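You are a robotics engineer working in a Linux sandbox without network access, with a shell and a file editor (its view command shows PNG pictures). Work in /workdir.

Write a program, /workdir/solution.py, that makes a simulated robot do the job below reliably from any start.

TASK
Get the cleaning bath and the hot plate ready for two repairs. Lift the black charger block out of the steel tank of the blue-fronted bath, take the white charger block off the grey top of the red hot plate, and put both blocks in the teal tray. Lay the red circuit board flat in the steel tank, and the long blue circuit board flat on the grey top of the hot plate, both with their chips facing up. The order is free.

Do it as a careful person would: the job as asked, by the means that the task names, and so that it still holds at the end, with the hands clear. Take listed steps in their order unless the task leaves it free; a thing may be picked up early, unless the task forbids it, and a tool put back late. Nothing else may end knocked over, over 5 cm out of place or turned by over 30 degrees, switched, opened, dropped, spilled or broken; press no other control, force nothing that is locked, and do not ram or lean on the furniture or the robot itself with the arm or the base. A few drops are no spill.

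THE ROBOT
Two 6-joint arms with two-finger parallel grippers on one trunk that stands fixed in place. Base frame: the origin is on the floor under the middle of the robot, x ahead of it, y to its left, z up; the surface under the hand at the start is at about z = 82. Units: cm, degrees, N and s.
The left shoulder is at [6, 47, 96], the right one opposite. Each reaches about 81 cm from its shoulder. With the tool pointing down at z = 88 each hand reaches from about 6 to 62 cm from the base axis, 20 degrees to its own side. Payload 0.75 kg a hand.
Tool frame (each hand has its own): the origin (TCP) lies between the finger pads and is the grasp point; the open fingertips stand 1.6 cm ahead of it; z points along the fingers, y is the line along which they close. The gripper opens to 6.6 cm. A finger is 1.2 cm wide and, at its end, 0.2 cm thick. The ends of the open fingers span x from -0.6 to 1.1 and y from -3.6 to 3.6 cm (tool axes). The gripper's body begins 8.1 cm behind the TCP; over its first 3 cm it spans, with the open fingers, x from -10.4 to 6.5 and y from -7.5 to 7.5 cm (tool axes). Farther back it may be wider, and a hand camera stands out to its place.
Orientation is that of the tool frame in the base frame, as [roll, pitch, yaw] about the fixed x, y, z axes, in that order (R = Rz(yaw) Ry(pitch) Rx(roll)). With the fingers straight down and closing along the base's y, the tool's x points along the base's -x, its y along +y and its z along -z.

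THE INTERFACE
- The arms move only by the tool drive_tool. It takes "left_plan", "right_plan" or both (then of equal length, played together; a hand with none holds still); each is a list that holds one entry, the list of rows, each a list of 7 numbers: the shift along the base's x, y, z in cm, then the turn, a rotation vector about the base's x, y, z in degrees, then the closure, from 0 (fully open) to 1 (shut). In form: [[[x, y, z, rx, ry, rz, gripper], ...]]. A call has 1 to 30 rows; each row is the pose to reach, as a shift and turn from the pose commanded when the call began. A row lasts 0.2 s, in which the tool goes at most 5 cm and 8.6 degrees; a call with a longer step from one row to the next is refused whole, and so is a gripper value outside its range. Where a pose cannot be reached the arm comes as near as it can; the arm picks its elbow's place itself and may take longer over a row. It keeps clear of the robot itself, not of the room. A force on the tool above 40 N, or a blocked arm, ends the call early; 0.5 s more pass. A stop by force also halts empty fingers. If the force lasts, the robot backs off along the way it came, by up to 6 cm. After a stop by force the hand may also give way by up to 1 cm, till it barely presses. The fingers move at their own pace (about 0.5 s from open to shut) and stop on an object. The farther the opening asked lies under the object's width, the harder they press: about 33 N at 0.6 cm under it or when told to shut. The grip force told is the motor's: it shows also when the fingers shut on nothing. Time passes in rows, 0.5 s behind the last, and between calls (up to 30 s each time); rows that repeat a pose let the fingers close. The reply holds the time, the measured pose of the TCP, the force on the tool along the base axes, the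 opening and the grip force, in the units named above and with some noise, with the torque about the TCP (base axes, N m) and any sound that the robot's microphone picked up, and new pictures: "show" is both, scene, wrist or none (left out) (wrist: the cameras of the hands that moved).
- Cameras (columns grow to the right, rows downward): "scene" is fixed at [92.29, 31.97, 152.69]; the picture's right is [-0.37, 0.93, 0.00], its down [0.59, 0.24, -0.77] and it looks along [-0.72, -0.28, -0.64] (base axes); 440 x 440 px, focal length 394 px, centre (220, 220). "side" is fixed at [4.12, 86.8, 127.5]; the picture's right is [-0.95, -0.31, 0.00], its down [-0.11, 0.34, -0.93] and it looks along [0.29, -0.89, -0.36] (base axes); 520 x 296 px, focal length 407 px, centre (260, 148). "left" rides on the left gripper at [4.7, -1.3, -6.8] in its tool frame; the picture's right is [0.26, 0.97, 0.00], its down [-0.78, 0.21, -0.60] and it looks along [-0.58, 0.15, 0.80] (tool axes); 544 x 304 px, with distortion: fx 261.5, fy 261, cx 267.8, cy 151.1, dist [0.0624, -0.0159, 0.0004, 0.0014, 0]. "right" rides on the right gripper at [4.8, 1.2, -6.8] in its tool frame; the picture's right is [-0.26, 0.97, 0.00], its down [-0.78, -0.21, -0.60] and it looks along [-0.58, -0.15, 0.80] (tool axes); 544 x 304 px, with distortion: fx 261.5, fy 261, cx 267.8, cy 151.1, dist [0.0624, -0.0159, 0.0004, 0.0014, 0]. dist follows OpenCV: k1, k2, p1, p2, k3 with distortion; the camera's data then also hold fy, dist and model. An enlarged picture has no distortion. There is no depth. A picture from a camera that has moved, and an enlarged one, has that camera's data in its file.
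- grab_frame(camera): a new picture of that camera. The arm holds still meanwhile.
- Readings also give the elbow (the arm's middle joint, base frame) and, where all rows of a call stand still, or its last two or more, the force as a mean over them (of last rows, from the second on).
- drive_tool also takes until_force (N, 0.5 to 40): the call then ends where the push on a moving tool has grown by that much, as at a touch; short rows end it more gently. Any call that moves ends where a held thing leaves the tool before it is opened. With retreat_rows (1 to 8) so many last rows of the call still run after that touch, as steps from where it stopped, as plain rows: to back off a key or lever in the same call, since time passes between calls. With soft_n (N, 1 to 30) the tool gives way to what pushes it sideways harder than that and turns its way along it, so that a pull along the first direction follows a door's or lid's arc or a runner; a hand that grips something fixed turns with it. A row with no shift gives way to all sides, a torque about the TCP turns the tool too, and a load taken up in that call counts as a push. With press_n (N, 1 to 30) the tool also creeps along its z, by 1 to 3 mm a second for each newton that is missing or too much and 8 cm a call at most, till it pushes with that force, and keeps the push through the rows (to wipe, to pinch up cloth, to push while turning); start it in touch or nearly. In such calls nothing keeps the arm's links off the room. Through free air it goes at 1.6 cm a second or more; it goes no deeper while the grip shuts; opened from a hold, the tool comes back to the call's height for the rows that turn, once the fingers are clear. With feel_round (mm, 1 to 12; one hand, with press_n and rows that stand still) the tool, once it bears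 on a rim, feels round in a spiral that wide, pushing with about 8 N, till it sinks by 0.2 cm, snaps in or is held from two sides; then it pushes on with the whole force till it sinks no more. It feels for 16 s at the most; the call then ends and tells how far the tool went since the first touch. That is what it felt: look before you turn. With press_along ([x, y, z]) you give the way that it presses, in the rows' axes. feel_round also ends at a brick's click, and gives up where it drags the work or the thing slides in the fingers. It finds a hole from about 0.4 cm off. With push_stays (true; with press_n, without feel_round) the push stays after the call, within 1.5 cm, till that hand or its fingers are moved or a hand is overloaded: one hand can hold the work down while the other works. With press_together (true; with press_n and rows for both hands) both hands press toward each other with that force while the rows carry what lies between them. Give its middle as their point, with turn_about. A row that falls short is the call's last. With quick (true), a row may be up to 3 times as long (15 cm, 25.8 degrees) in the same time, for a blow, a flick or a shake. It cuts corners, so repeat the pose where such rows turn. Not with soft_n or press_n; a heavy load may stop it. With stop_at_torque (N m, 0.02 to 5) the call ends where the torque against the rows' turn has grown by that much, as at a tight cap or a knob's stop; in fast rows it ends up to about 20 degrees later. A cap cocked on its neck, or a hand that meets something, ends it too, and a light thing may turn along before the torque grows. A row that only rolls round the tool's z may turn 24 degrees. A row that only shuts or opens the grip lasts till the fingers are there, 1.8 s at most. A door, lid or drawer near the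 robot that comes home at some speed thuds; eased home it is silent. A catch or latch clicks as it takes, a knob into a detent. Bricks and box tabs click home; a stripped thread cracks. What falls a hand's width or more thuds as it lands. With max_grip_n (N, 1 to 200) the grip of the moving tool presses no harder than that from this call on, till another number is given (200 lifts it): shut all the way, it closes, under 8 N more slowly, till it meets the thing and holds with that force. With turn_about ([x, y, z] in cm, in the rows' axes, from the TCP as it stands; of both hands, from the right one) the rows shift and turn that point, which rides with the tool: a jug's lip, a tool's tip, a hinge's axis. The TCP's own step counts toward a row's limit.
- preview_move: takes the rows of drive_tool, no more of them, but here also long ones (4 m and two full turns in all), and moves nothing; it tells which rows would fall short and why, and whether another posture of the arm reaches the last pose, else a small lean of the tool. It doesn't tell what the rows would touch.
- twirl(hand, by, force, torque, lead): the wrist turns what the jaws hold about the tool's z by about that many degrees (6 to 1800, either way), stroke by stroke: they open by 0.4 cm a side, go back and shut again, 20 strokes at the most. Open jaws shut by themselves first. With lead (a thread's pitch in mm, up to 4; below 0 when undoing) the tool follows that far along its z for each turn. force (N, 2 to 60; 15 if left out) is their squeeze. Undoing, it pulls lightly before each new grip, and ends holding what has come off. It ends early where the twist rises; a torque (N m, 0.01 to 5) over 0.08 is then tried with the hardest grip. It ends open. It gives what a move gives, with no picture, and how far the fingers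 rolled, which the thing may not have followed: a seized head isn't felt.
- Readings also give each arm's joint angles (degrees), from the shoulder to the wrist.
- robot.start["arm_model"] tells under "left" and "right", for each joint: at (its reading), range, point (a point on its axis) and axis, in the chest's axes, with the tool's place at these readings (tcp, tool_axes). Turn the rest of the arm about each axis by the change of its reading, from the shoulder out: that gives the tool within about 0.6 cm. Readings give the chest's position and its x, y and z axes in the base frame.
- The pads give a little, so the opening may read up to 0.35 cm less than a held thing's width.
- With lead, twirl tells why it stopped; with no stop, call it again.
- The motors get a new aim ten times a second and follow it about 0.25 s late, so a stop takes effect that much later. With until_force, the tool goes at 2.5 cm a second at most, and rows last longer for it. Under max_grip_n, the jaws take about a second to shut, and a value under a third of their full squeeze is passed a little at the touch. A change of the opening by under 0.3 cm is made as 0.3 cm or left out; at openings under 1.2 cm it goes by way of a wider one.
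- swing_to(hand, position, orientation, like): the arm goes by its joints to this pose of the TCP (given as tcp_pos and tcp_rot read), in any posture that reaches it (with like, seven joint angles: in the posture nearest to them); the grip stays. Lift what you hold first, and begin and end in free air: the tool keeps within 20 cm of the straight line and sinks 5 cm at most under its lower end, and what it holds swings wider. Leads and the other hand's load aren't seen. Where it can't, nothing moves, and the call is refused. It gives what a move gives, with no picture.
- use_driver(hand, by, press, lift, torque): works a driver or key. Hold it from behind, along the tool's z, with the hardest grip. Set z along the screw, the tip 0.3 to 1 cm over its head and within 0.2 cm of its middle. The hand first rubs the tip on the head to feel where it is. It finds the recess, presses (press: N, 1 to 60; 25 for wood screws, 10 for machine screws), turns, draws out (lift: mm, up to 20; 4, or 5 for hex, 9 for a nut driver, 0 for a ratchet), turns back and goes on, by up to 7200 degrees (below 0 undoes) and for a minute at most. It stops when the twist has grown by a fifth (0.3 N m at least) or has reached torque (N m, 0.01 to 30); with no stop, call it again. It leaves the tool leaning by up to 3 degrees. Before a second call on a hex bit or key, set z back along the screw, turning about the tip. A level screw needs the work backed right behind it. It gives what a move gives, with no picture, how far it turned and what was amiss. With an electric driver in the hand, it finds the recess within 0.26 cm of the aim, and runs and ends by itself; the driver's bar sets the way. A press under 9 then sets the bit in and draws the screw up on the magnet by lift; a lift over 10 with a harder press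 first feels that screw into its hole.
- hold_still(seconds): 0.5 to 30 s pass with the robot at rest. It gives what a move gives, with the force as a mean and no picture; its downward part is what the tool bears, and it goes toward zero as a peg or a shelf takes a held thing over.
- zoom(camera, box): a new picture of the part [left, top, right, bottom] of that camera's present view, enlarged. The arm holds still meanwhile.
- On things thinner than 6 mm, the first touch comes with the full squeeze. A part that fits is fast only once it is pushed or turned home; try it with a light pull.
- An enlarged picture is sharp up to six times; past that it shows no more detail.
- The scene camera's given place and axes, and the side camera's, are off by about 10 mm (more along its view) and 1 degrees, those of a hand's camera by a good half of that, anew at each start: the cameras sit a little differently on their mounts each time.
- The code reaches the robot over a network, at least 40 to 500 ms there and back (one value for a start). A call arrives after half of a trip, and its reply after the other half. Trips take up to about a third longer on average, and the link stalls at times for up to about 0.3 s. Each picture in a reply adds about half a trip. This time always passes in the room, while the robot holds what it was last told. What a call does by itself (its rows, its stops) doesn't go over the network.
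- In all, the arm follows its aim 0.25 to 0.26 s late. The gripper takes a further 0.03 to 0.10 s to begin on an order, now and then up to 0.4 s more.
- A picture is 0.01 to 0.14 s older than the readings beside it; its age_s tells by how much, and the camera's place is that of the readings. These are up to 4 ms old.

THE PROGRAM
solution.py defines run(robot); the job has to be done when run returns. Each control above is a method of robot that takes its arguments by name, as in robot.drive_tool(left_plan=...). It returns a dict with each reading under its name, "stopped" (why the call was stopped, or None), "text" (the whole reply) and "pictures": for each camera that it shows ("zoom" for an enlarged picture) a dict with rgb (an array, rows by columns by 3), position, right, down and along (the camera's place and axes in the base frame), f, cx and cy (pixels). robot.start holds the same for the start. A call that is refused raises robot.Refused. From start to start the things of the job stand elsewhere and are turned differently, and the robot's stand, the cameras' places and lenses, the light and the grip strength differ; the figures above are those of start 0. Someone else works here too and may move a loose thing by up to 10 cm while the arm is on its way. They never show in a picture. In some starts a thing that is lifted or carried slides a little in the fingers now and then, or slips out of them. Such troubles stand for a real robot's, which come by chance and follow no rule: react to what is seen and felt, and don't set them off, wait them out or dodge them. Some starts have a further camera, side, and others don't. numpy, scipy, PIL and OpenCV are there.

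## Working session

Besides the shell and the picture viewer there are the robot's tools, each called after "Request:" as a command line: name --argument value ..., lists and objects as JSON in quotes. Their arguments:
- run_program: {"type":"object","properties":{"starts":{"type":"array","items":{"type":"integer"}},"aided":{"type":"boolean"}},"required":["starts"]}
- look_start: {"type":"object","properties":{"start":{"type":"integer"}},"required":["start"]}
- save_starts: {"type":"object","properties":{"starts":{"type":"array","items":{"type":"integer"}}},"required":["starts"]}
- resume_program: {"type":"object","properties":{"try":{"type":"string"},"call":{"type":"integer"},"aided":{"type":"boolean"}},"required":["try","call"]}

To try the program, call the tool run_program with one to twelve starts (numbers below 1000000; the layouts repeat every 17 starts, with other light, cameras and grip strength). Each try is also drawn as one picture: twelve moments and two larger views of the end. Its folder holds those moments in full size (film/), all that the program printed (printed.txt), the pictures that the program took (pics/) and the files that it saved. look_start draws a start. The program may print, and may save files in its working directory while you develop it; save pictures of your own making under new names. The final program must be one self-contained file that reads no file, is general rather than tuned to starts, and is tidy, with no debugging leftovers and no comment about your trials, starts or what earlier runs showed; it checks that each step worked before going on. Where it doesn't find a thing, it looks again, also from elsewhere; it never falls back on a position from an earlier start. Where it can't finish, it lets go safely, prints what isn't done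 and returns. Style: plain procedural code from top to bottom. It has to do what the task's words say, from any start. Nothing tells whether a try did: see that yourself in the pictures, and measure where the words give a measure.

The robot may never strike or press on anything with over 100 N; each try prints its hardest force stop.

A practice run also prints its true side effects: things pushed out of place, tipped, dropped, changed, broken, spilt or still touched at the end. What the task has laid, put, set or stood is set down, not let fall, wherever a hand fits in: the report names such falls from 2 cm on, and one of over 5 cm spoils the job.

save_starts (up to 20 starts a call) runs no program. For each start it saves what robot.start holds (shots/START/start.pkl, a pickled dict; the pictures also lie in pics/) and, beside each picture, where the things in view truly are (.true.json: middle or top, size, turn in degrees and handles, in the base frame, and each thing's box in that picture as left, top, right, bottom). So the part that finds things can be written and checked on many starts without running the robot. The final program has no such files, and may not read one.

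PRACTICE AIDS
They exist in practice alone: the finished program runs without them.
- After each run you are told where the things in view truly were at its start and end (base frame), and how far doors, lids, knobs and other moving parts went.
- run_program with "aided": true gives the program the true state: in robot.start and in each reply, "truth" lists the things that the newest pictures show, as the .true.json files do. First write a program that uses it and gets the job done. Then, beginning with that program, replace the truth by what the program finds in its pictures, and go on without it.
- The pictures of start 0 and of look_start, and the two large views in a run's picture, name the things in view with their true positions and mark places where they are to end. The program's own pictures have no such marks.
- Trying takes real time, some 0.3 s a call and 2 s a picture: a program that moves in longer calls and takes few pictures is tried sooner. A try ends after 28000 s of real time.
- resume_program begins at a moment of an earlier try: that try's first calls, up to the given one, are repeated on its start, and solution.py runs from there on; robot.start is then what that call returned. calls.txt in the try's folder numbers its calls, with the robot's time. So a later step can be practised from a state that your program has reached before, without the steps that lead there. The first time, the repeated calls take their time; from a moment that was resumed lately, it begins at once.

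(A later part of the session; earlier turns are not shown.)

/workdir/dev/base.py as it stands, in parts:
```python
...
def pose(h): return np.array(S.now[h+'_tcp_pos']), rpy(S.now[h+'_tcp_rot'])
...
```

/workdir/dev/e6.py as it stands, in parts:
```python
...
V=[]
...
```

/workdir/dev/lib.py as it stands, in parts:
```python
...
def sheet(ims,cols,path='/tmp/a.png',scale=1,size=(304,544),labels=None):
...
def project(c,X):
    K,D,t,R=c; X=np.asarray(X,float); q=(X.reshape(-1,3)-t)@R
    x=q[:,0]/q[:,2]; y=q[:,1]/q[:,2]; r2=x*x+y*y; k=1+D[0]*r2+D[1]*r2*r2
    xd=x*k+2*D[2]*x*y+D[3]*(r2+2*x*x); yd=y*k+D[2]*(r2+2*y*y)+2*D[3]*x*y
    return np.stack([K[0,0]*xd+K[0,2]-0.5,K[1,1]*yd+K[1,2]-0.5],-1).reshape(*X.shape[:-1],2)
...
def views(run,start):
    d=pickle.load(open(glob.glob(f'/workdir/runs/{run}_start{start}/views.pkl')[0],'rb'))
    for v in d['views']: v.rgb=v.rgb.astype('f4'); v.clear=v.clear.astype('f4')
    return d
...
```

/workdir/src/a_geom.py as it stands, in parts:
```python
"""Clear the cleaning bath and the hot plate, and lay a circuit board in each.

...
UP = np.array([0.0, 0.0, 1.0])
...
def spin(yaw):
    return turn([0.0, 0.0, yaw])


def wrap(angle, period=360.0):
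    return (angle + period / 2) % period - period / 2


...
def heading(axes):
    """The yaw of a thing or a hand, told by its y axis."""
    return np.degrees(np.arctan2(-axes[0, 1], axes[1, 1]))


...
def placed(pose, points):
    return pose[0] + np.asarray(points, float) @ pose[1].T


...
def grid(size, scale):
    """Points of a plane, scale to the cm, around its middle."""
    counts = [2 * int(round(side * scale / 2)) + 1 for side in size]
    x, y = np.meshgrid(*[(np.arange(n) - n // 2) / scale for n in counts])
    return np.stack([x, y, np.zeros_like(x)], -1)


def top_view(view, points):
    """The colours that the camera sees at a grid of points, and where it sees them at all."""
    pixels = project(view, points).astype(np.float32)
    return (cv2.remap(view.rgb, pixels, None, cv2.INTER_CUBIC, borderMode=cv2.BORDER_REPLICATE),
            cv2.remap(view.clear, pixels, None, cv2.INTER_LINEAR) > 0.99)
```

View /tmp/a.png

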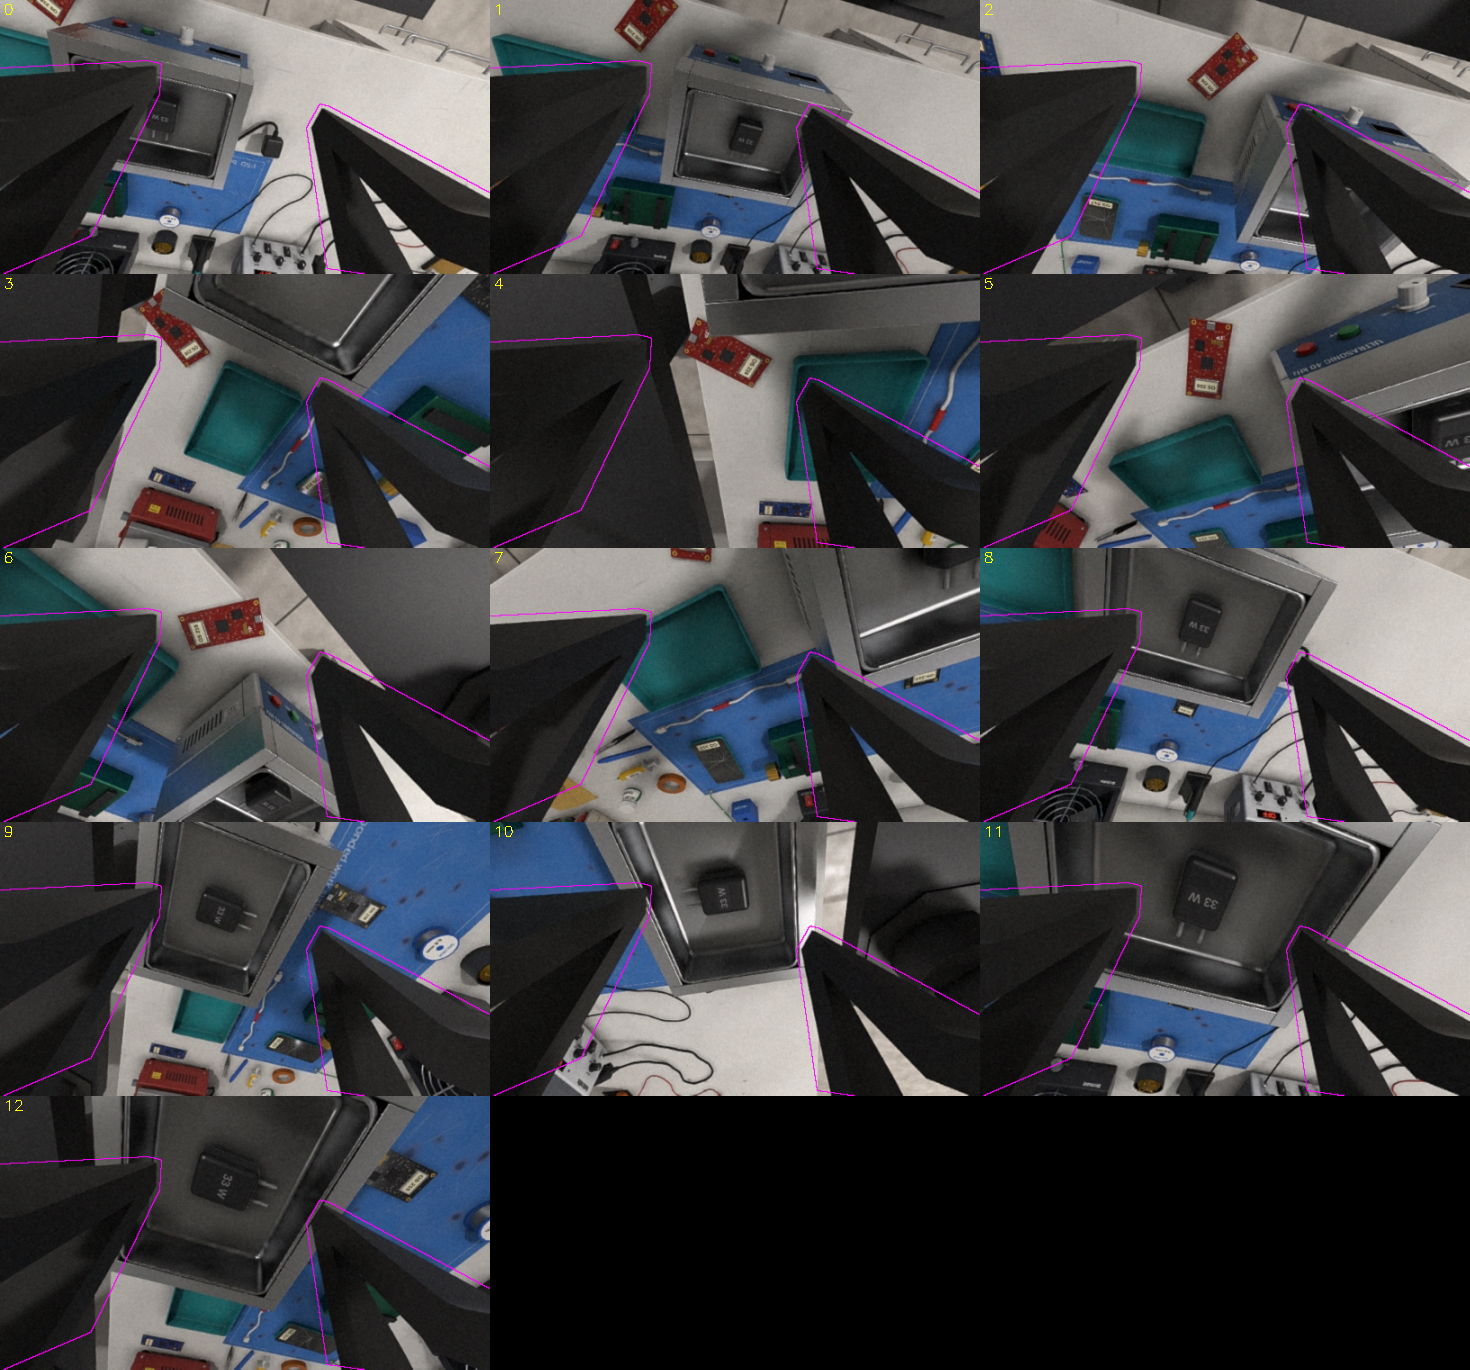

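View /tmp/b.png

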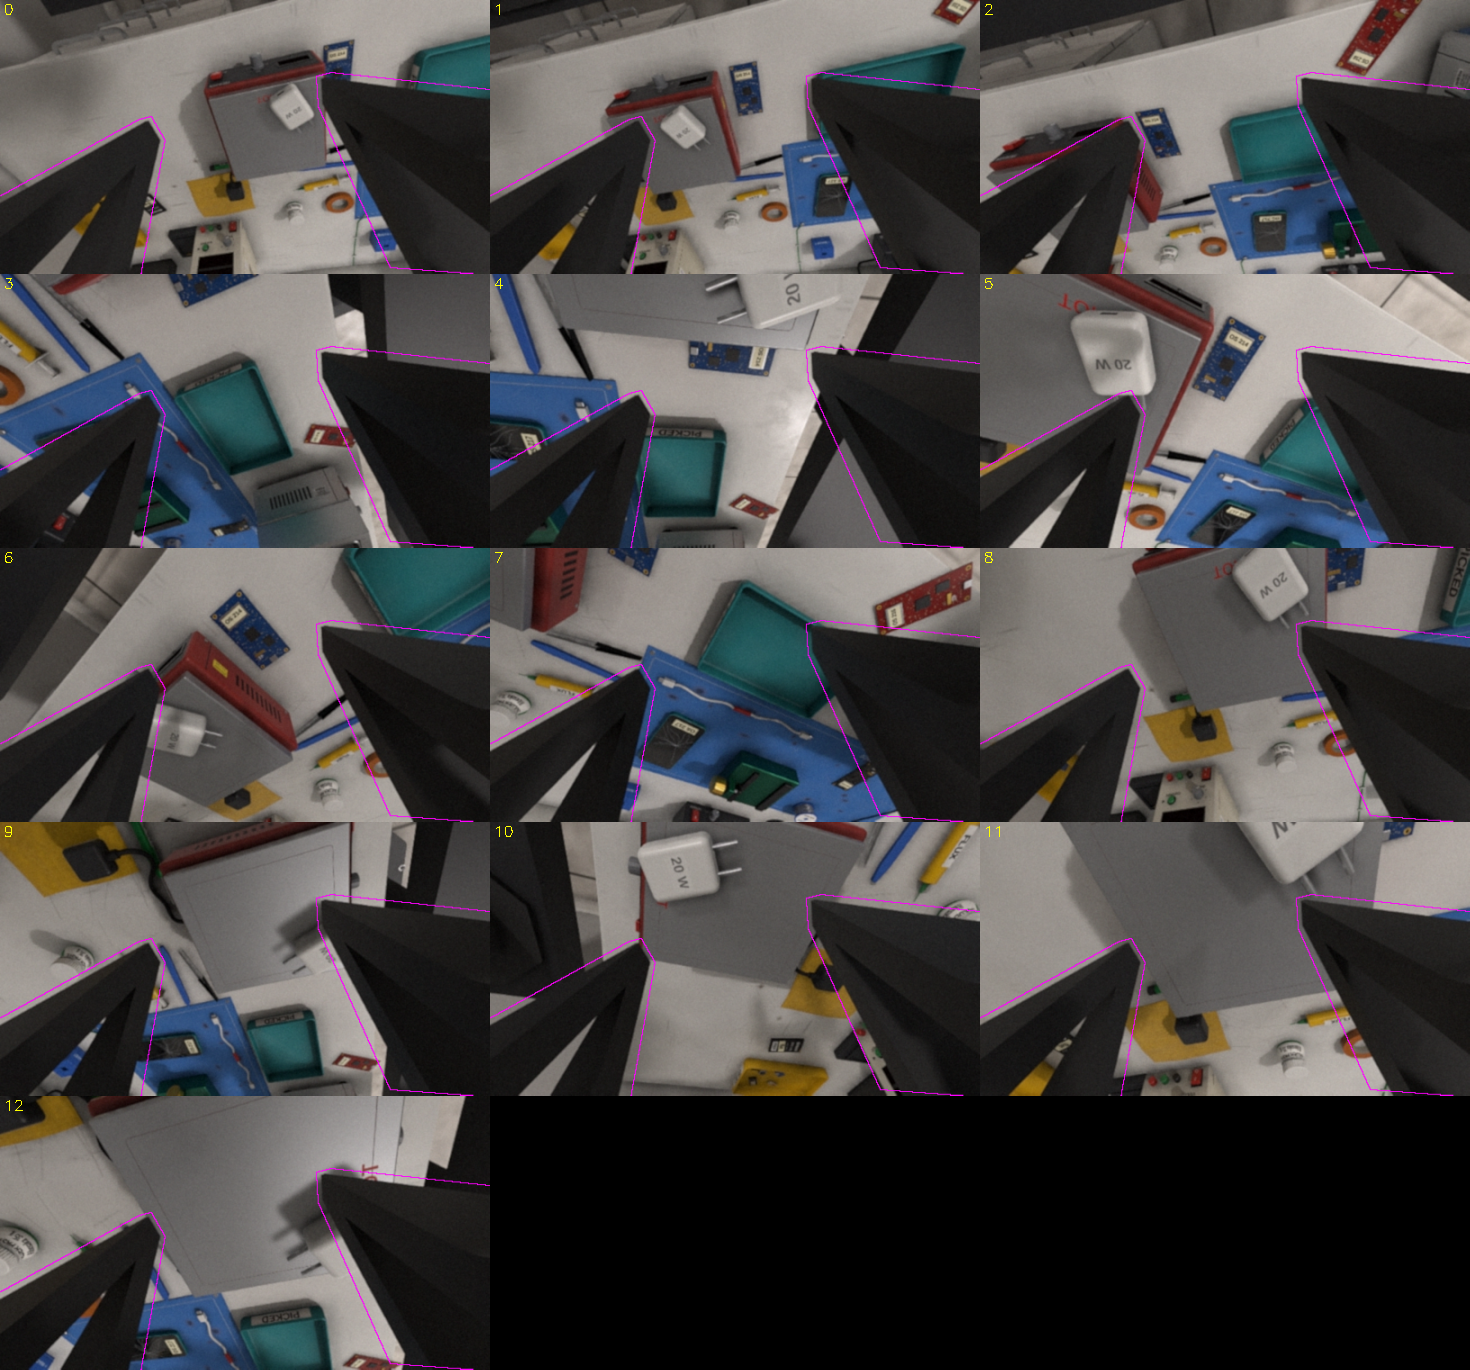

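```bash
cd /workdir && cat > dev/off.py <<'E'
import sys,glob; sys.path.insert(0,'/workdir/dev')
import lib
from lib import sheet, views, outline, load
for f in sorted(glob.glob('/workdir/src/*.py')): exec(open(f).read())
np.set_printoptions(precision=2, suppress=True, linewidth=200)
E
cat > /tmp/mk.py <<'E'
exec(open('dev/off.py').read())
ims=[];lab=[]
for s in (0,4,7,9,12,15):
    d=views('007',s); V=d['views']
    if s==0:
        for t in d['start']['truth']: print(t)
    for i in (8,9,11,12,14,21,22,23,24,25):
        v=V[i]; T=d['start']['truth']
        c=[t for t in T if t['name']=='wall charger' and (t['centre'][1]>0)==(i<13)]
        if not c: ims.append(np.zeros((10,10,3),'u1')); lab.append(''); continue
        c=c[0]; pose=(np.r_[c['centre'][:2],93.8],spin(c['yaw']+90))
        rgb,cl=top_view(v,placed(pose,grid((10,9),15))); ims.append(rgb.clip(0,255).astype('u1')); lab.append(f'{s}.{i}')
sheet(ims,10,'/tmp/a.png',1,(137,151),lab)
E
python3 /tmp/mk.py
```

```text
{'name': 'wall charger', 'centre': [36.6, 38.1, 92.5], 'size': [4.0, 5.2, 2.6], 'yaw': -92.0, 'tilt': 2, 'foot_top_z': [91.1, 93.9]}
{'name': 'job tray', 'centre': [42.0, 10.5, 83.4], 'size': [13.0, 20.0, 2.5], 'yaw': 2.0, 'tilt': 1, 'foot_top_z': [82.0, 84.7]}
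{'name': 'wall charger', 'centre': [42.3, -25.5, 92.5], 'size': [4.0, 5.2, 2.6], 'yaw': -34.0, 'tilt': 0, 'foot_top_z': [91.2, 93.8]}
{'name': 'logic board', 'centre': [31.4, 6.2, 82.2], 'size': [4.6, 9.6, 0.5], 'yaw': 177.0, 'tilt': 0, 'foot_top_z': [82.0, 82.5]}
{'name': 'ultrasonic bath tank', 'top': [36.7, 38.1, 91.2], 'size': [16.4, 12.4], 'yaw': -90.0}
{'name': 'logic board', 'centre': [30.5, -7.5, 82.2], 'size': [4.6, 9.6, 0.5], 'yaw': 76.0, 'tilt': 0, 'foot_top_z': [82.0, 82.5]}
{'name': 'preheater plate', 'top': [39.0, -24.0, 91.2], 'size': [13.0, 14.0], 'yaw': -90.0}
{'name': 'preheater', 'centre': [39.0, -24.0, 86.6], 'size': [17.0, 18.0, 9.2], 'yaw': -90.0, 'tilt': 0, 'foot_top_z': [82.0, 91.2]}
{'name': 'preheater heat dial', 'centre': [29.0, -24.3, 85.6], 'handles': [[28.8, -24.3, 85.6]], 'moves': 'turns', 'axis': [1.0, 0.0, 0.0], 'pivot': [30.0, -24.3, 85.6], 'now': 0.0, 'shut_open': [0.0, 240.0]}
{'name': 'ultrasonic bath stop button', 'centre': [27.8, 30.4, 87.0], 'handles': [[27.5, 30.4, 87.0]], 'moves': 'slides', 'axis': [1.0, 0.0, 0.03], 'now': -0.0, 'shut_open': [0.0, 0.3]}
{'name': 'ultrasonic bath start button', 'centre': [27.8, 34.0, 87.0], 'handles': [[27.5, 34.0, 87.0]], 'moves': 'slides', 'axis': [1.0, 0.0, 0.03], 'now': -0.0, 'shut_open': [0.0, 0.3]}
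{'name': 'tweezers', 'centre': [52.0, -13.0, 82.4], 'size': [12.0, 1.0, 0.9], 'yaw': -80.0, 'tilt': 0, 'foot_top_z': [82.0, 82.9]}
{'name': 'preheater power switch', 'centre': [29.6, -30.5, 86.0], 'handles': [[29.2, -30.5, 86.0]], 'moves': 'turns', 'axis': [0.0, 1.0, 0.0], 'pivot': [29.8, -30.5, 86.1], 'now': -12.0, 'shut_open': [-12.0, 12.0]}
{'name': 'mended lead right plug', 'centre': [53.0, -2.6, 82.6], 'size': [2.4, 1.1, 0.8], 'yaw': -88.0, 'tilt': 0, 'foot_top_z': [82.2, 83.0]}
{'name': 'ultrasonic bath', 'centre': [36.7, 38.1, 89.3], 'size': [21.5, 17.5, 14.0], 'yaw': -90.0, 'tilt': 2, 'foot_top_z': [82.0, 96.6]}
{'name': 'pry tool', 'centre': [56.0, -13.9, 82.3], 'size': [13.3, 1.2, 0.7], 'yaw': -94.0, 'tilt': 0, 'foot_top_z': [82.0, 82.7]}
```

View /tmp/a.png

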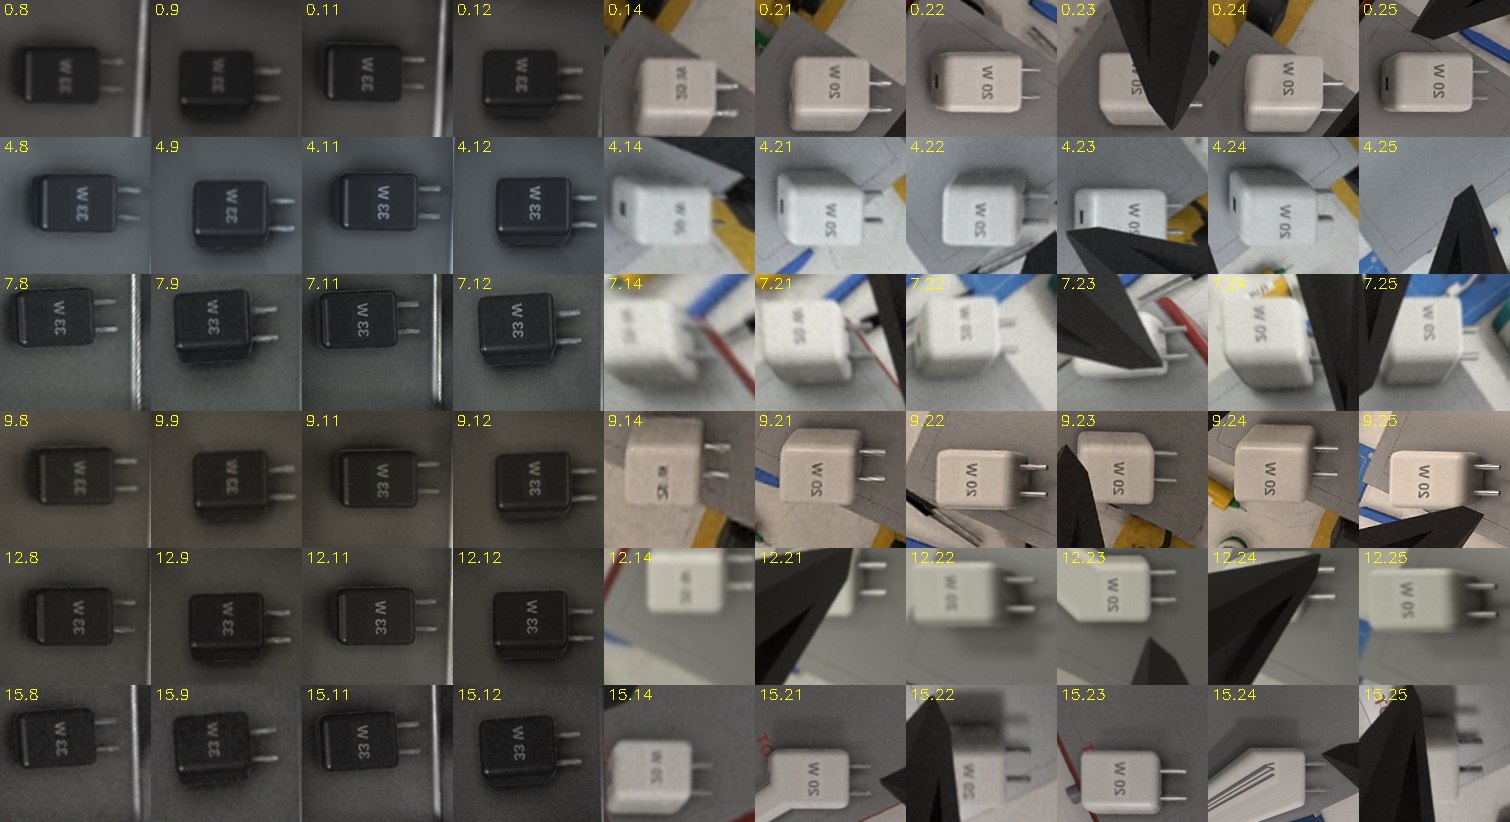

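```bash
cd /workdir && cat > /tmp/mk.py <<'E'
exec(open('dev/off.py').read())
ims=[];lab=[]
def face(v,c,ax,tag):
    P=grid((26,20),14); pts=c+P[...,:1]*ax-P[...,1:2]*UP
    rgb,_=top_view(v,pts); im=rgb.clip(0,255).astype('u1')
    for k in range(-10,11,2): cv2.line(im,(0,140+14*k),(8,140+14*k),(255,255,0)); cv2.line(im,(182+14*k,0),(182+14*k,8),(255,255,0))
    ims.append(im); lab.append(tag)
for s in (9,15,12):
    d=views('007',s); V=d['views']; T=d['start']['truth']
    g=lambda n:np.array([t['centre'] for t in T if t['name']==n][0])
    b=g('ultrasonic bath');p=g('preheater'); b[2]=p[2]=90
    face(V[2],b+[-8.75,0,0],np.array([0,-1,0]),f'{s} bath front')
    face(V[6],b+[0,-10.75,0],np.array([1,0,0]),f'{s} bath side')
    face(V[14],p+[-9,0,0],np.array([0,-1,0]),f'{s} plate front')
    face(V[19],p+[0,8.5,0],np.array([1,0,0]),f'{s} plate side')
sheet(ims,4,'/tmp/a.png',1,(281,365),lab)
E
python3 /tmp/mk.py
```

```text
(no output)
```

View /tmp/a.png

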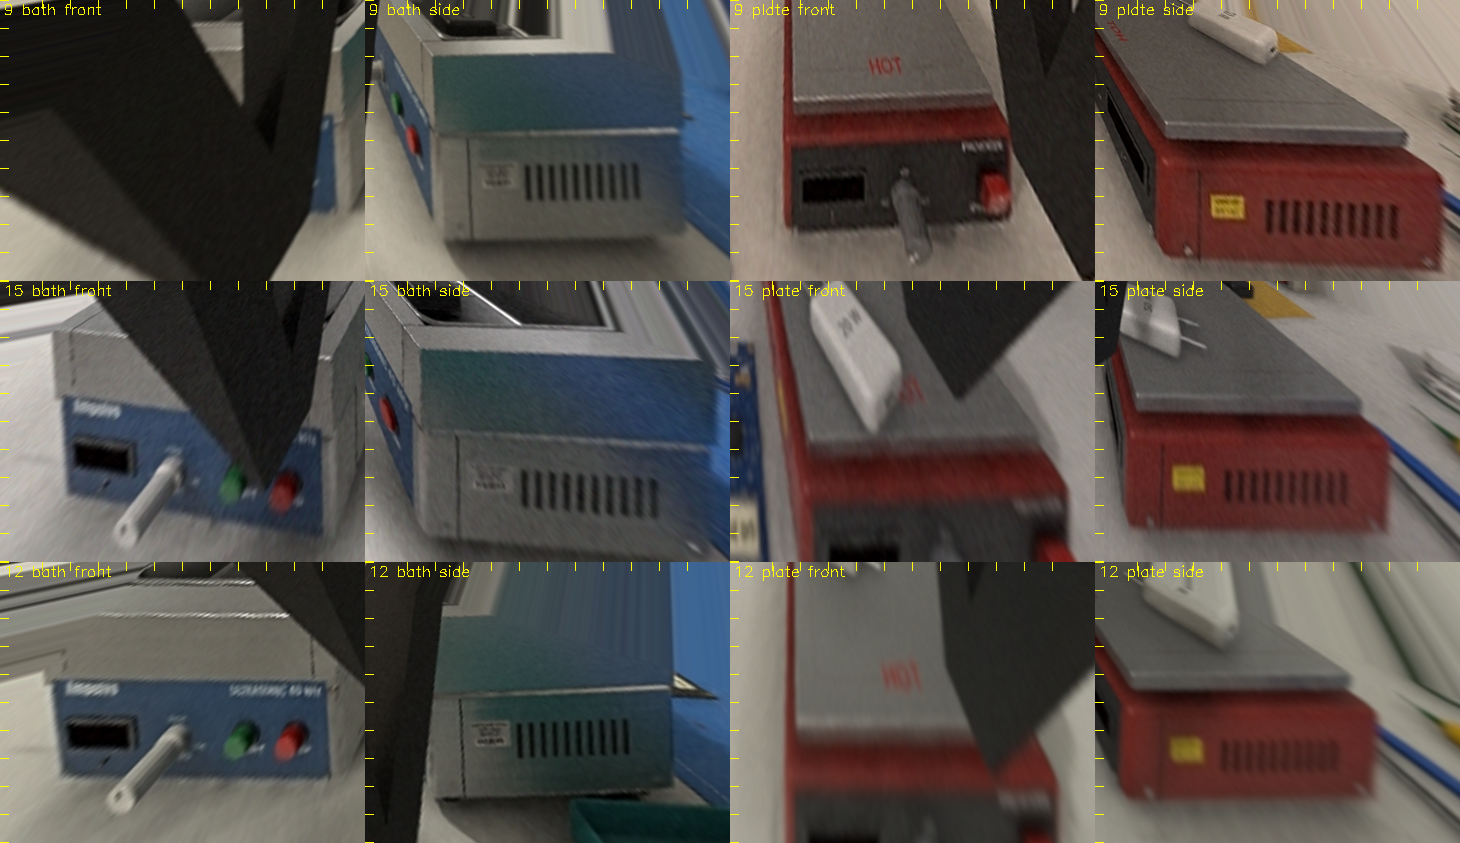

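```bash
cd /workdir && cat > src/c_find.py <<'E'


# ---------------------------------------------------------------- how the things look

def outline(length, width, height, shown=0, count=8):
    """Points along a level rectangle, as rows (x, y, z, edge direction, normal of the face that shows them).

    They are always in sight (shown 0), only from outside (1), or only from inside (-1).
    """
    rows = []
    for yaw, reach, run in ((0, length, width), (90, width, length), (180, length, width), (270, width, length)):
        out, along = spin(yaw)[:2, :2].T
        rows += [[*(out * reach / 2 + along * run * part), height, yaw + 90, *(shown * out)]
                 for part in np.linspace(-0.38, 0.38, count)]
    return np.array(rows)


def area(xs, ys, zs, normal=(0, 0), direction=0):
    """Rows like those of outline for a grid of points."""
    return np.array([[x, y, z, direction, *normal] for x in xs for y in ys for z in zs], float)


def make_thing(name, size, edges, patches, marks=(), yaws=180):
    """A thing's looks: its edges, the tints that it must have, and tints that speak for it.

    Its pose, once found, is that of the middle of its underside.
    """
    return SimpleNamespace(name=name, size=np.array(size), edges=np.vstack(edges), patches=patches, marks=marks,
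                           yaws=yaws, pose=None)


def make_charger(name, body, lettering):
    prongs = area(np.linspace(3.1, 4.0, 5), (-0.9, 0.9), [1.3])
    return make_thing(name, (5.2, 4.0, 2.6), [outline(5.1, 3.9, 2.4), outline(5.1, 3.9, 0.2, 1), prongs],
                      [(area((-1.6, -0.9, 0.9, 1.6), (-1.1, 0, 1.1), [2.6]), body, 0.75)],
                      [(area([0], np.linspace(-0.9, 0.9, 7), [2.6]), lettering)])


def make_board(name, colour):
    return make_thing(name, (9.6, 4.6, 0.5), [outline(9.6, 4.6, 0.16, count=10)],
                      [(np.vstack([area(np.linspace(-3.6, 1.6, 6), (-1.9, 1.9), [0.16]), area((-3.4, 1.4), (-1, 0, 1), [0.16])]), colour, 0.5)],
                      [(area((2.5, 3.5), (-1.2, -0.2, 0.8), [0.16]), "lighter")])


def make_things():
    return SimpleNamespace(
        black=make_charger("black charger", "dark", "lighter"),
        white=make_charger("white charger", "pale", "darker"),
        red=make_board("red board", "red"),
        blue=make_board("blue board", "blue"),
        tray=make_thing("tray", (13.0, 20.0, 2.5), [outline(13, 20, 2.6), outline(12.6, 19.6, 0.1, 1)],
                        [(outline(12, 19, 2.5), "teal", 0.7), (outline(8, 14, 0.3), "teal", 0.3)], yaws=90),
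        bath=make_thing("bath", (17.5, 21.5, 14.5),
                        [outline(17.5, 21.5, 14.3), outline(13.9, 17.7, 14.3), outline(12.4, 16.4, 9.2, -1),
                         outline(17.3, 21.3, 0.9, 1)],
                        [(outline(16, 20, 14.3), "grey", 0.7), (area([-8.8], np.linspace(-8, 8, 9), (2.5, 7), (-1, 0)), "blue", 0.4)],
                        yaws=40),
        plate=make_thing("hot plate", (18.0, 17.0, 9.2), [outline(16.4, 15.4, 9.2), outline(18, 17, 0.6, 1)],
                         [(outline(13, 12, 9.2), "grey", 0.7), (outline(17.6, 16.6, 7.1, 1), "red", 0.3)], yaws=40))


# ---------------------------------------------------------------- finding the things

def tints(rgb, bright, scale):
    """Where a picture has each tint."""
    red, green, blue = cv2.split(cv2.GaussianBlur(rgb, (0, 0), 1.2) + 4)
    level = np.log(green + 20)
    relief = cv2.GaussianBlur(level, (0, 0), 0.2 * scale) - cv2.GaussianBlur(level, (0, 0), 0.7 * scale)
    grey = np.maximum.reduce([red, green, blue]) < 1.4 * np.minimum.reduce([red, green, blue])
    return dict(red=(red > 1.3 * green) & (red > 1.3 * blue), blue=(blue > 1.15 * green) & (blue > 1.3 * red),
                teal=(green > 1.35 * red) & (blue < 1.3 * green) & (blue > 0.75 * green), grey=grey,
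                dark=green < 0.42 * bright, pale=grey & (green > 0.6 * bright),
                lighter=(relief / 0.06).clip(-1, 1), darker=(relief / -0.04).clip(-1, 1))


def edge_field(rgb, blur):
    """Edges as complex numbers: twice their direction, and a size of 1 along the middle of a clear one."""
    level = cv2.GaussianBlur(np.log(rgb.clip(0) + 20), (0, 0), blur)
    down, across = np.gradient(level * blur, axis=(0, 1))
    power, cosine, sine = (cv2.GaussianBlur(part.mean(2), (0, 0), 0.6 * blur) for part in
                           (down ** 2 + across ** 2, down ** 2 - across ** 2, -2 * down * across))
    return (cosine + 1j * sine) / (cv2.dilate(power, np.ones([int(4 * blur) | 1] * 2)) + 0.012 ** 2)


def read_off(plan, image, rows, spots, yaw):
    """For a thing at each spot: the sum of a top view over its points, how many are seen, and how many should be."""
    axes = spin(yaw)
    x, y, z = ((plan.camera[i] - spots[:, i, None] - rows[:, :3] @ axes[i]).astype(np.float32) for i in range(3))
    normals = rows[:, 4:] @ axes[:2, :2].T
    shown = x * normals[:, 0] + y * normals[:, 1] >= 0.15 * z * normals.any(1)
    stretch = plan.scale * (plan.camera[2] - plan.corner[2]) / z
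    column, row = ((plan.scale * (plan.camera[i] - plan.corner[i]) + 0.5 - offset * stretch).astype(int).clip(0, image.shape[1 - i] - 1)
                   for i, offset in enumerate((x, y)))
    seen, values = shown & plan.clear[row, column], image[row, column]
    if np.iscomplexobj(values):
        values = (values * np.exp(-2j * np.radians(rows[:, 3] + yaw))).real
    return (values * seen).sum(1), seen.sum(1), shown.sum(1)


def likeness(plan, field, thing, spots, yaw):
    """How much the top view looks like the thing at each spot, and what share of its edges is seen."""
    total, seen, shown = read_off(plan, field, thing.edges, spots, yaw)
    score = total / (0.6 * seen + 0.4 * shown)
    for rows, tint in thing.marks:
        score = score + 0.2 * read_off(plan, plan.tints[tint], rows, spots, yaw)[0] / len(rows)
    for rows, tint, share in thing.patches:
        total, count, _ = read_off(plan, plan.tints[tint], rows, spots, yaw)
        score = score * np.minimum((total + 1) / (share * count + 1), 1)
    return score, seen / shown


def find(view, thing, centre, reach):
    """The best match for a thing that stands within reach of centre, and at its height."""
    radius = np.linalg.norm(thing.size[:2]) / 2
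    scale = max(36 / radius, 4.5)
    points = grid([2 * (reach + radius + thing.size[2] + 1.5)] * 2, scale) + centre + thing.size[2] * UP
    rgb, clear = top_view(view, points)
    clear = cv2.erode(clear.astype(np.uint8), np.ones((5, 5)), borderValue=0) > 0
    plan = SimpleNamespace(camera=view.pose[0], corner=points[0, 0], scale=scale, clear=clear,
                           tints=tints(rgb, np.percentile(view.rgb[..., 1], 92), scale))
    rough, sharp = edge_field(rgb, radius * scale / 14), edge_field(rgb, 1.4)
    spots = grid([2 * reach] * 2, 12 / radius).reshape(-1, 3) + centre
    rows, tint, _ = thing.patches[0]
    total, seen, shown = read_off(plan, plan.tints[tint], rows, spots, 0)
    spots = spots[(total >= 0.25 * seen) & (seen >= 0.25 * shown)]
    best = SimpleNamespace(score=0.0, share=0.0, pose=None)
    yaws = np.arange(-thing.yaws, thing.yaws, 6)
    scores = np.array([likeness(plan, rough, thing, spots, yaw)[0] for yaw in yaws])
    for _ in range(5 if len(spots) else 0):
        turned, index = np.unravel_index(scores.argmax(), scores.shape)
        scores[np.ix_(abs(wrap(yaws - yaws[turned])) < 15, np.linalg.norm(spots - spots[index], axis=1) < radius / 4)] = -1
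        near = grid([radius / 4] * 2, scale).reshape(-1, 3) + spots[index]
        for yaw in yaws[turned] + np.arange(-6, 7):
            score, share = likeness(plan, sharp, thing, near, yaw)
            if score.max() > best.score:
                best = SimpleNamespace(score=score.max(), share=share[score.argmax()], pose=(near[score.argmax()], spin(yaw)))
    return best
E
git init -q 2>/dev/null; mv src/c_board.py src/d_board.py
cat > dev/t_find.py <<'E'
exec(open('dev/off.py').read())
import time
TH=make_things()
def truth_pose(T,key):
    if key in('red','blue'):
        bs=sorted([t for t in T if t['name']=='logic board' and t['centre'][0]<50],key=lambda t:t['centre'][1]); t=bs[-1 if key=='red' else 0]; return np.r_[t['centre'][:2],82],t['yaw']+90
    if key in('black','white'):
        cs=[t for t in T if t['name']=='wall charger' and (t['centre'][1]>0)==(key=='black')]
        if not cs: return None
        t=cs[0]; return np.r_[t['centre'][:2],91.2],t['yaw']+90
    t=[t for t in T if t['name']=={'tray':'job tray','bath':'ultrasonic bath','plate':'preheater'}[key]][0]
    return np.r_[t['centre'][:2],82],t['yaw']+(0 if key=='tray' else 90)
key=sys.argv[1]; th=getattr(TH,key)
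idx={'black':[0,1,8,9,10,11,12,5,6],'white':[13,14,18,19,21,22,23,24,25],'red':[1,2,3,4,5,6,7,15,20],'blue':[13,14,15,16,17,18,19,3,4],'tray':[1,2,3,5,7,15,16,17,20],'bath':[0,1,2,3,6,8,9,10,11],'plate':[13,14,15,18,19,21,22,23,24]}[key]
ims=[];lab=[]
for s in (0,4,7,9,12,15):
    d=views('007',s); V=d['views']; tp=truth_pose(d['start']['truth'],key); line=''
    for i in idx:
        v=V[i]; t0=time.time()
        big=key in('red','blue','tray','bath','plate')
        f=find(v,th,tp[0]+([7,-6,0] if big else [3,2,0]),25 if big else 9); dt=time.time()-t0
        im=v.rgb.astype('u1').copy()
        if f.pose is not None:
            for p in project(v,placed(f.pose,th.edges[:,:3])): cv2.circle(im,tuple(int(round(a)) for a in p),2,(0,255,0),-1)
            e=f.pose[0]-tp[0]; line+=f'| {f.score:.2f} {f.share:.1f} {e[0]:5.1f}{e[1]:5.1f}{wrap(heading(f.pose[1])-tp[1]):5.0f}'
        else: line+='|'+' '*25
        ims.append(im); lab.append(f'{s}.{i} {f.score:.2f} {f.share:.2f}')
    print(str(s).ljust(2),line,f'{dt:.1f}s')
sheet(ims,6,'/tmp/a.png',0.5,labels=lab)
E
for k in black white red blue; do echo $k; python3 dev/t_find.py $k; cp /tmp/a.png /tmp/f_$k.png; done
```

```text
black
0  | 0.79 1.0  -0.6  0.7 -179| 0.39 1.0   6.6 -3.9   94| 0.82 1.0  -0.7  0.5    0| 0.78 1.0  -0.6  0.6    2| 0.65 1.0  -0.6  0.5    2| 0.70 1.0  -0.7  0.4   -1| 0.81 1.0  -0.6  0.7    0|                         |                          0.1s
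4  | 0.66 1.0   0.6  0.1    3| 0.71 1.0   0.3 -0.1 -178| 0.76 1.0   0.4 -0.2   -1| 0.75 1.0   0.3  0.1    2| 0.71 1.0   0.4 -0.1    2| 0.68 1.0   0.4 -0.3   -1| 0.78 1.0   0.3  0.1   -1| 0.21 0.3   4.0 -6.9   38| 0.40 0.5  -0.5  0.8 -173 0.2s
7  | 0.62 1.0  -1.5 -1.9   -3| 0.66 1.0  -1.2 -1.6   -6| 0.78 1.0  -1.2 -1.6   -4| 0.78 1.0  -1.0 -1.6   -1| 0.66 1.0  -1.2 -1.8   -2| 0.71 1.0  -1.0 -1.6   -4| 0.74 1.0  -0.9 -1.4   -1| 0.23 0.4   1.9 -6.7 -169| 0.43 0.5  -5.0 -1.8   66 0.1s
9  | 0.64 1.0  -0.0 -0.5   -1| 0.59 1.0   0.2 -0.4   -4| 0.76 1.0   0.3 -0.2   -3| 0.73 1.0   0.3  0.1   -4| 0.63 1.0   0.4 -0.1    2| 0.69 1.0   0.4 -0.0   -2| 0.81 1.0   0.3  0.2   -2|                         | 0.48 0.8   0.5 -1.8   85 0.1s
12 | 0.68 1.0  -0.0 -0.0  178| 0.71 0.9   0.4  0.1   -3| 0.76 1.0   0.1 -0.0    0| 0.73 1.0  -0.0  0.2    2| 0.66 1.0   0.2  0.1    2| 0.71 1.0   0.1 -0.0   -1| 0.73 1.0   0.2  0.3   -2|                         | 0.33 0.4  -6.2 -2.7  -24 0.1s
15 | 0.59 0.7  -1.5 -1.4   -4| 0.72 1.0  -0.8 -1.4   -4| 0.75 1.0  -1.0 -1.0   -4| 0.77 1.0  -1.0 -0.8   -2| 0.68 1.0  -1.0 -0.8   -3| 0.68 1.0  -0.9 -0.8   -5| 0.71 1.0  -0.7 -0.4   -5| 0.50 0.3  -0.0 -1.5   -1| 0.60 1.0  -0.0 -1.1   -3 0.3s
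white
0  | 0.48 0.4  -0.9  0.8    1| 0.75 1.0  -0.8  0.7    3| 0.20 0.3  -5.1  3.2 -107| 0.58 1.0  -0.5  0.6   -7| 0.84 1.0  -0.7  0.7    2| 0.77 1.0  -0.6  0.8    1| 0.48 0.4  -0.4  0.6    1| 0.80 0.9  -0.6  0.6    1| 0.77 1.0  -0.6  0.6    1 0.5s
4  | 0.60 1.0   0.5  0.6    4| 0.58 1.0   0.6  0.5 -180| 0.35 0.7  -4.5  3.2   -2| 0.40 1.0   6.6 11.3   32| 0.58 1.0   0.6  0.6    3| 0.75 1.0   0.5  0.6    0| 0.43 0.6   4.5 10.0 -126| 0.58 1.0   0.7  0.6    5| 0.46 1.0  -5.4 -3.9    8 0.5s
7  | 0.52 0.4   3.7 -2.2   -2| 0.64 1.0   2.7 -2.2   -4| 0.40 0.3  -1.2  8.6 -130| 0.38 0.8   4.5 10.7  134| 0.66 1.0   1.9 -1.1   -2| 0.53 1.0   1.6 -0.3    1| 0.47 0.6   7.2  4.3 -130| 0.60 0.6   1.9 -0.5   -2| 0.57 0.7   1.5  0.4   -3 0.3s
9  | 0.69 1.0   0.4  1.1    0| 0.74 1.0   0.4  1.1    1| 0.61 0.7  -1.1 11.1  113| 0.58 0.9   0.5  1.0    1| 0.72 1.0   0.2  1.0    1| 0.81 1.0   0.3  0.6    1| 0.75 0.8   0.3  1.0   -2| 0.64 1.0   0.2  1.0    1| 0.68 0.8   0.4  0.6    5 0.3s
12 | 0.83 1.0  -1.6  1.5   -2| 0.99 1.0  -2.0  0.6   -2| 0.19 0.5  -4.6  9.7  120| 0.52 0.8  -1.8  0.2    3| 0.35 1.0   6.1 -4.2 -154| 0.68 1.0  -0.6  2.5   -1| 0.80 0.7  -0.8  1.8    0| 0.34 0.3  -3.8  3.2  111| 0.66 1.0  -0.4  2.0   -2 0.4s
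15 | 0.72 1.0  -2.1  0.9   -1| 0.81 1.0  -1.9  0.2    3| 0.67 0.8  -1.5  0.3    0| 0.72 0.7  -1.6  0.3    4| 0.79 0.8  -1.8  1.1   -1| 0.46 0.6  -1.8  1.4   -4| 0.86 1.0  -1.6  1.4    1| 0.48 0.3  -1.6  1.1 -179| 0.40 0.6   1.9 -2.0 -176 0.4s
red
0  | 1.01 1.0   0.1  0.4    2| 0.93 0.9  -0.1  0.5    2| 1.02 1.0  -0.2  0.5    2| 1.01 1.0  -0.2  0.5    1| 0.96 1.0  -0.4  0.4    2| 0.98 1.0  -0.4  0.4    1| 0.65 0.6  -0.2  0.4    2| 0.56 0.8   0.6-26.4    3| 0.79 0.7  -0.7  0.7    1 0.2s
4  | 0.93 0.7   0.8 -0.5    1| 1.01 1.0   0.3 -0.5    1| 1.04 1.0   0.3 -0.2    1| 1.03 1.0   0.2 -0.4    1| 1.01 1.0   0.2 -0.5    1| 0.99 1.0   0.2 -0.4    1| 0.89 0.7   0.2 -0.5    0| 0.89 0.8   0.2  0.7    0| 0.78 0.7   0.1  0.7    2 0.1s
7  | 0.87 0.6  -2.3 -1.1    0| 0.97 1.0  -1.9 -1.0   -2| 0.91 1.0  -1.7 -1.3   -2| 0.92 1.0  -1.6 -1.1   -1| 0.95 1.0  -1.7 -1.0   -2| 1.00 1.0  -1.7 -1.1   -3| 0.64 0.7   0.1 -0.8  173| 0.78 0.5   3.0  0.1   -3| 0.78 0.5   2.6  0.7   -3 0.1s
9  | 0.93 0.7   0.1 -0.4    0| 1.00 1.0   0.5 -0.2    0| 0.79 0.7   0.5 -0.1   -1| 0.93 1.0   0.5 -0.2    0| 0.95 1.0   0.5 -0.1    1| 1.04 1.0   0.5 -0.1   -1| 0.55 0.5   0.5  0.1   -2| 0.39 1.0  26.7-30.5 -137| 0.57 0.2  -0.5  0.4    4 0.1s
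12 | 0.70 0.4   0.2 -0.1    0| 1.04 1.0   0.2 -0.2   -1| 0.54 1.0   8.6-28.6  176| 1.05 1.0   0.2 -0.1   -1| 1.05 1.0   0.2 -0.2   -1| 1.03 1.0   0.2 -0.1   -1| 1.00 1.0   0.1 -0.1    0| 0.93 0.9  -2.3  0.2    0| 0.38 0.8  21.9-24.9   -2 0.2s
15 | 0.89 0.6  -2.2 -0.5   -3| 0.98 1.0  -1.3 -0.5   -3| 0.81 1.0  -1.6 -0.4   -3| 0.85 1.0  -1.3 -0.5   -3| 0.91 1.0  -1.4 -0.4   -3| 0.97 1.0  -1.4 -0.5   -2| 0.39 0.5   1.4 -2.5   27| 0.91 0.7  -2.2  0.1    1| 0.75 0.8  -2.6  0.9    1 0.1s
blue
0  | 0.62 0.6  -0.7  0.8    2| 0.80 0.5  -0.8  0.5   -1| 1.02 1.0  -0.8  0.4    1| 0.90 0.7  -0.5  0.7    1| 0.88 1.0  -0.7  0.5    3| 0.98 1.0  -0.7  0.4    0| 1.01 1.0  -0.7  0.4    0| 0.81 0.7  -0.1  0.2    3| 0.99 1.0  -0.1  0.2    4 0.2s
4  | 0.94 0.7   0.3  0.7    2| 0.99 1.0   0.3  0.7    0| 1.01 1.0   0.5  0.5    1| 0.83 0.7   0.5  0.4    1| 0.92 1.0   0.5  0.5    1| 0.96 1.0   0.5  0.5    1| 1.02 1.0   0.5  0.5    1| 1.07 1.0   0.6 -0.2    1| 1.00 0.9   0.5 -0.2    0 0.2s
7  | 1.03 1.0   3.9 -1.3   -3| 0.96 0.9   3.0 -0.4   -5| 0.95 1.0   1.8 -0.4   -5| 1.00 1.0   2.3  0.4   -3| 0.99 1.0   1.7  0.7   -3| 0.94 1.0   1.8  0.2   -3| 0.97 1.0   1.1 -0.2   -3| 0.88 1.0  -2.6 -1.7   -1| 0.85 1.0  -2.3 -1.6   -5 0.2s
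9  | 0.84 0.6  -0.1  0.8    2| 0.99 1.0   0.1  0.8    2| 0.98 1.0   0.1  0.8    4| 0.87 0.8   0.2  0.7    1| 0.89 1.0   0.2  0.7    0| 0.97 1.0   0.1  0.8    2| 0.99 1.0   0.1  0.8    2| 0.88 0.8  -0.1 -1.1    0| 0.86 1.0   0.1 -1.3    1 0.1s
12 | 0.61 0.6  -1.7  1.8    1| 0.96 1.0  -2.2  0.7   -1| 0.95 1.0  -2.3  0.1    1| 0.75 0.8  -2.2  1.4   -2| 0.73 1.0  -1.3  0.7    1| 0.94 1.0  -1.9  0.2   -1| 0.93 1.0  -1.9  0.5    1| 0.51 0.4   0.1 -0.1    0| 0.97 1.0   0.1 -0.2    0 0.2s
15 | 0.76 0.5  -2.2  0.9    3| 0.98 1.0  -2.0  0.1    0| 1.00 1.0  -1.7 -0.4    2| 0.54 0.5  -1.7  0.2    0| 0.68 0.6  21.6  0.5  -94| 0.95 1.0  -1.7  0.4    2| 0.99 1.0  -1.9  0.5    0| 0.90 1.0  -3.5 -1.9   -1| 0.84 0.9  -3.2 -2.2    1 0.1s
```

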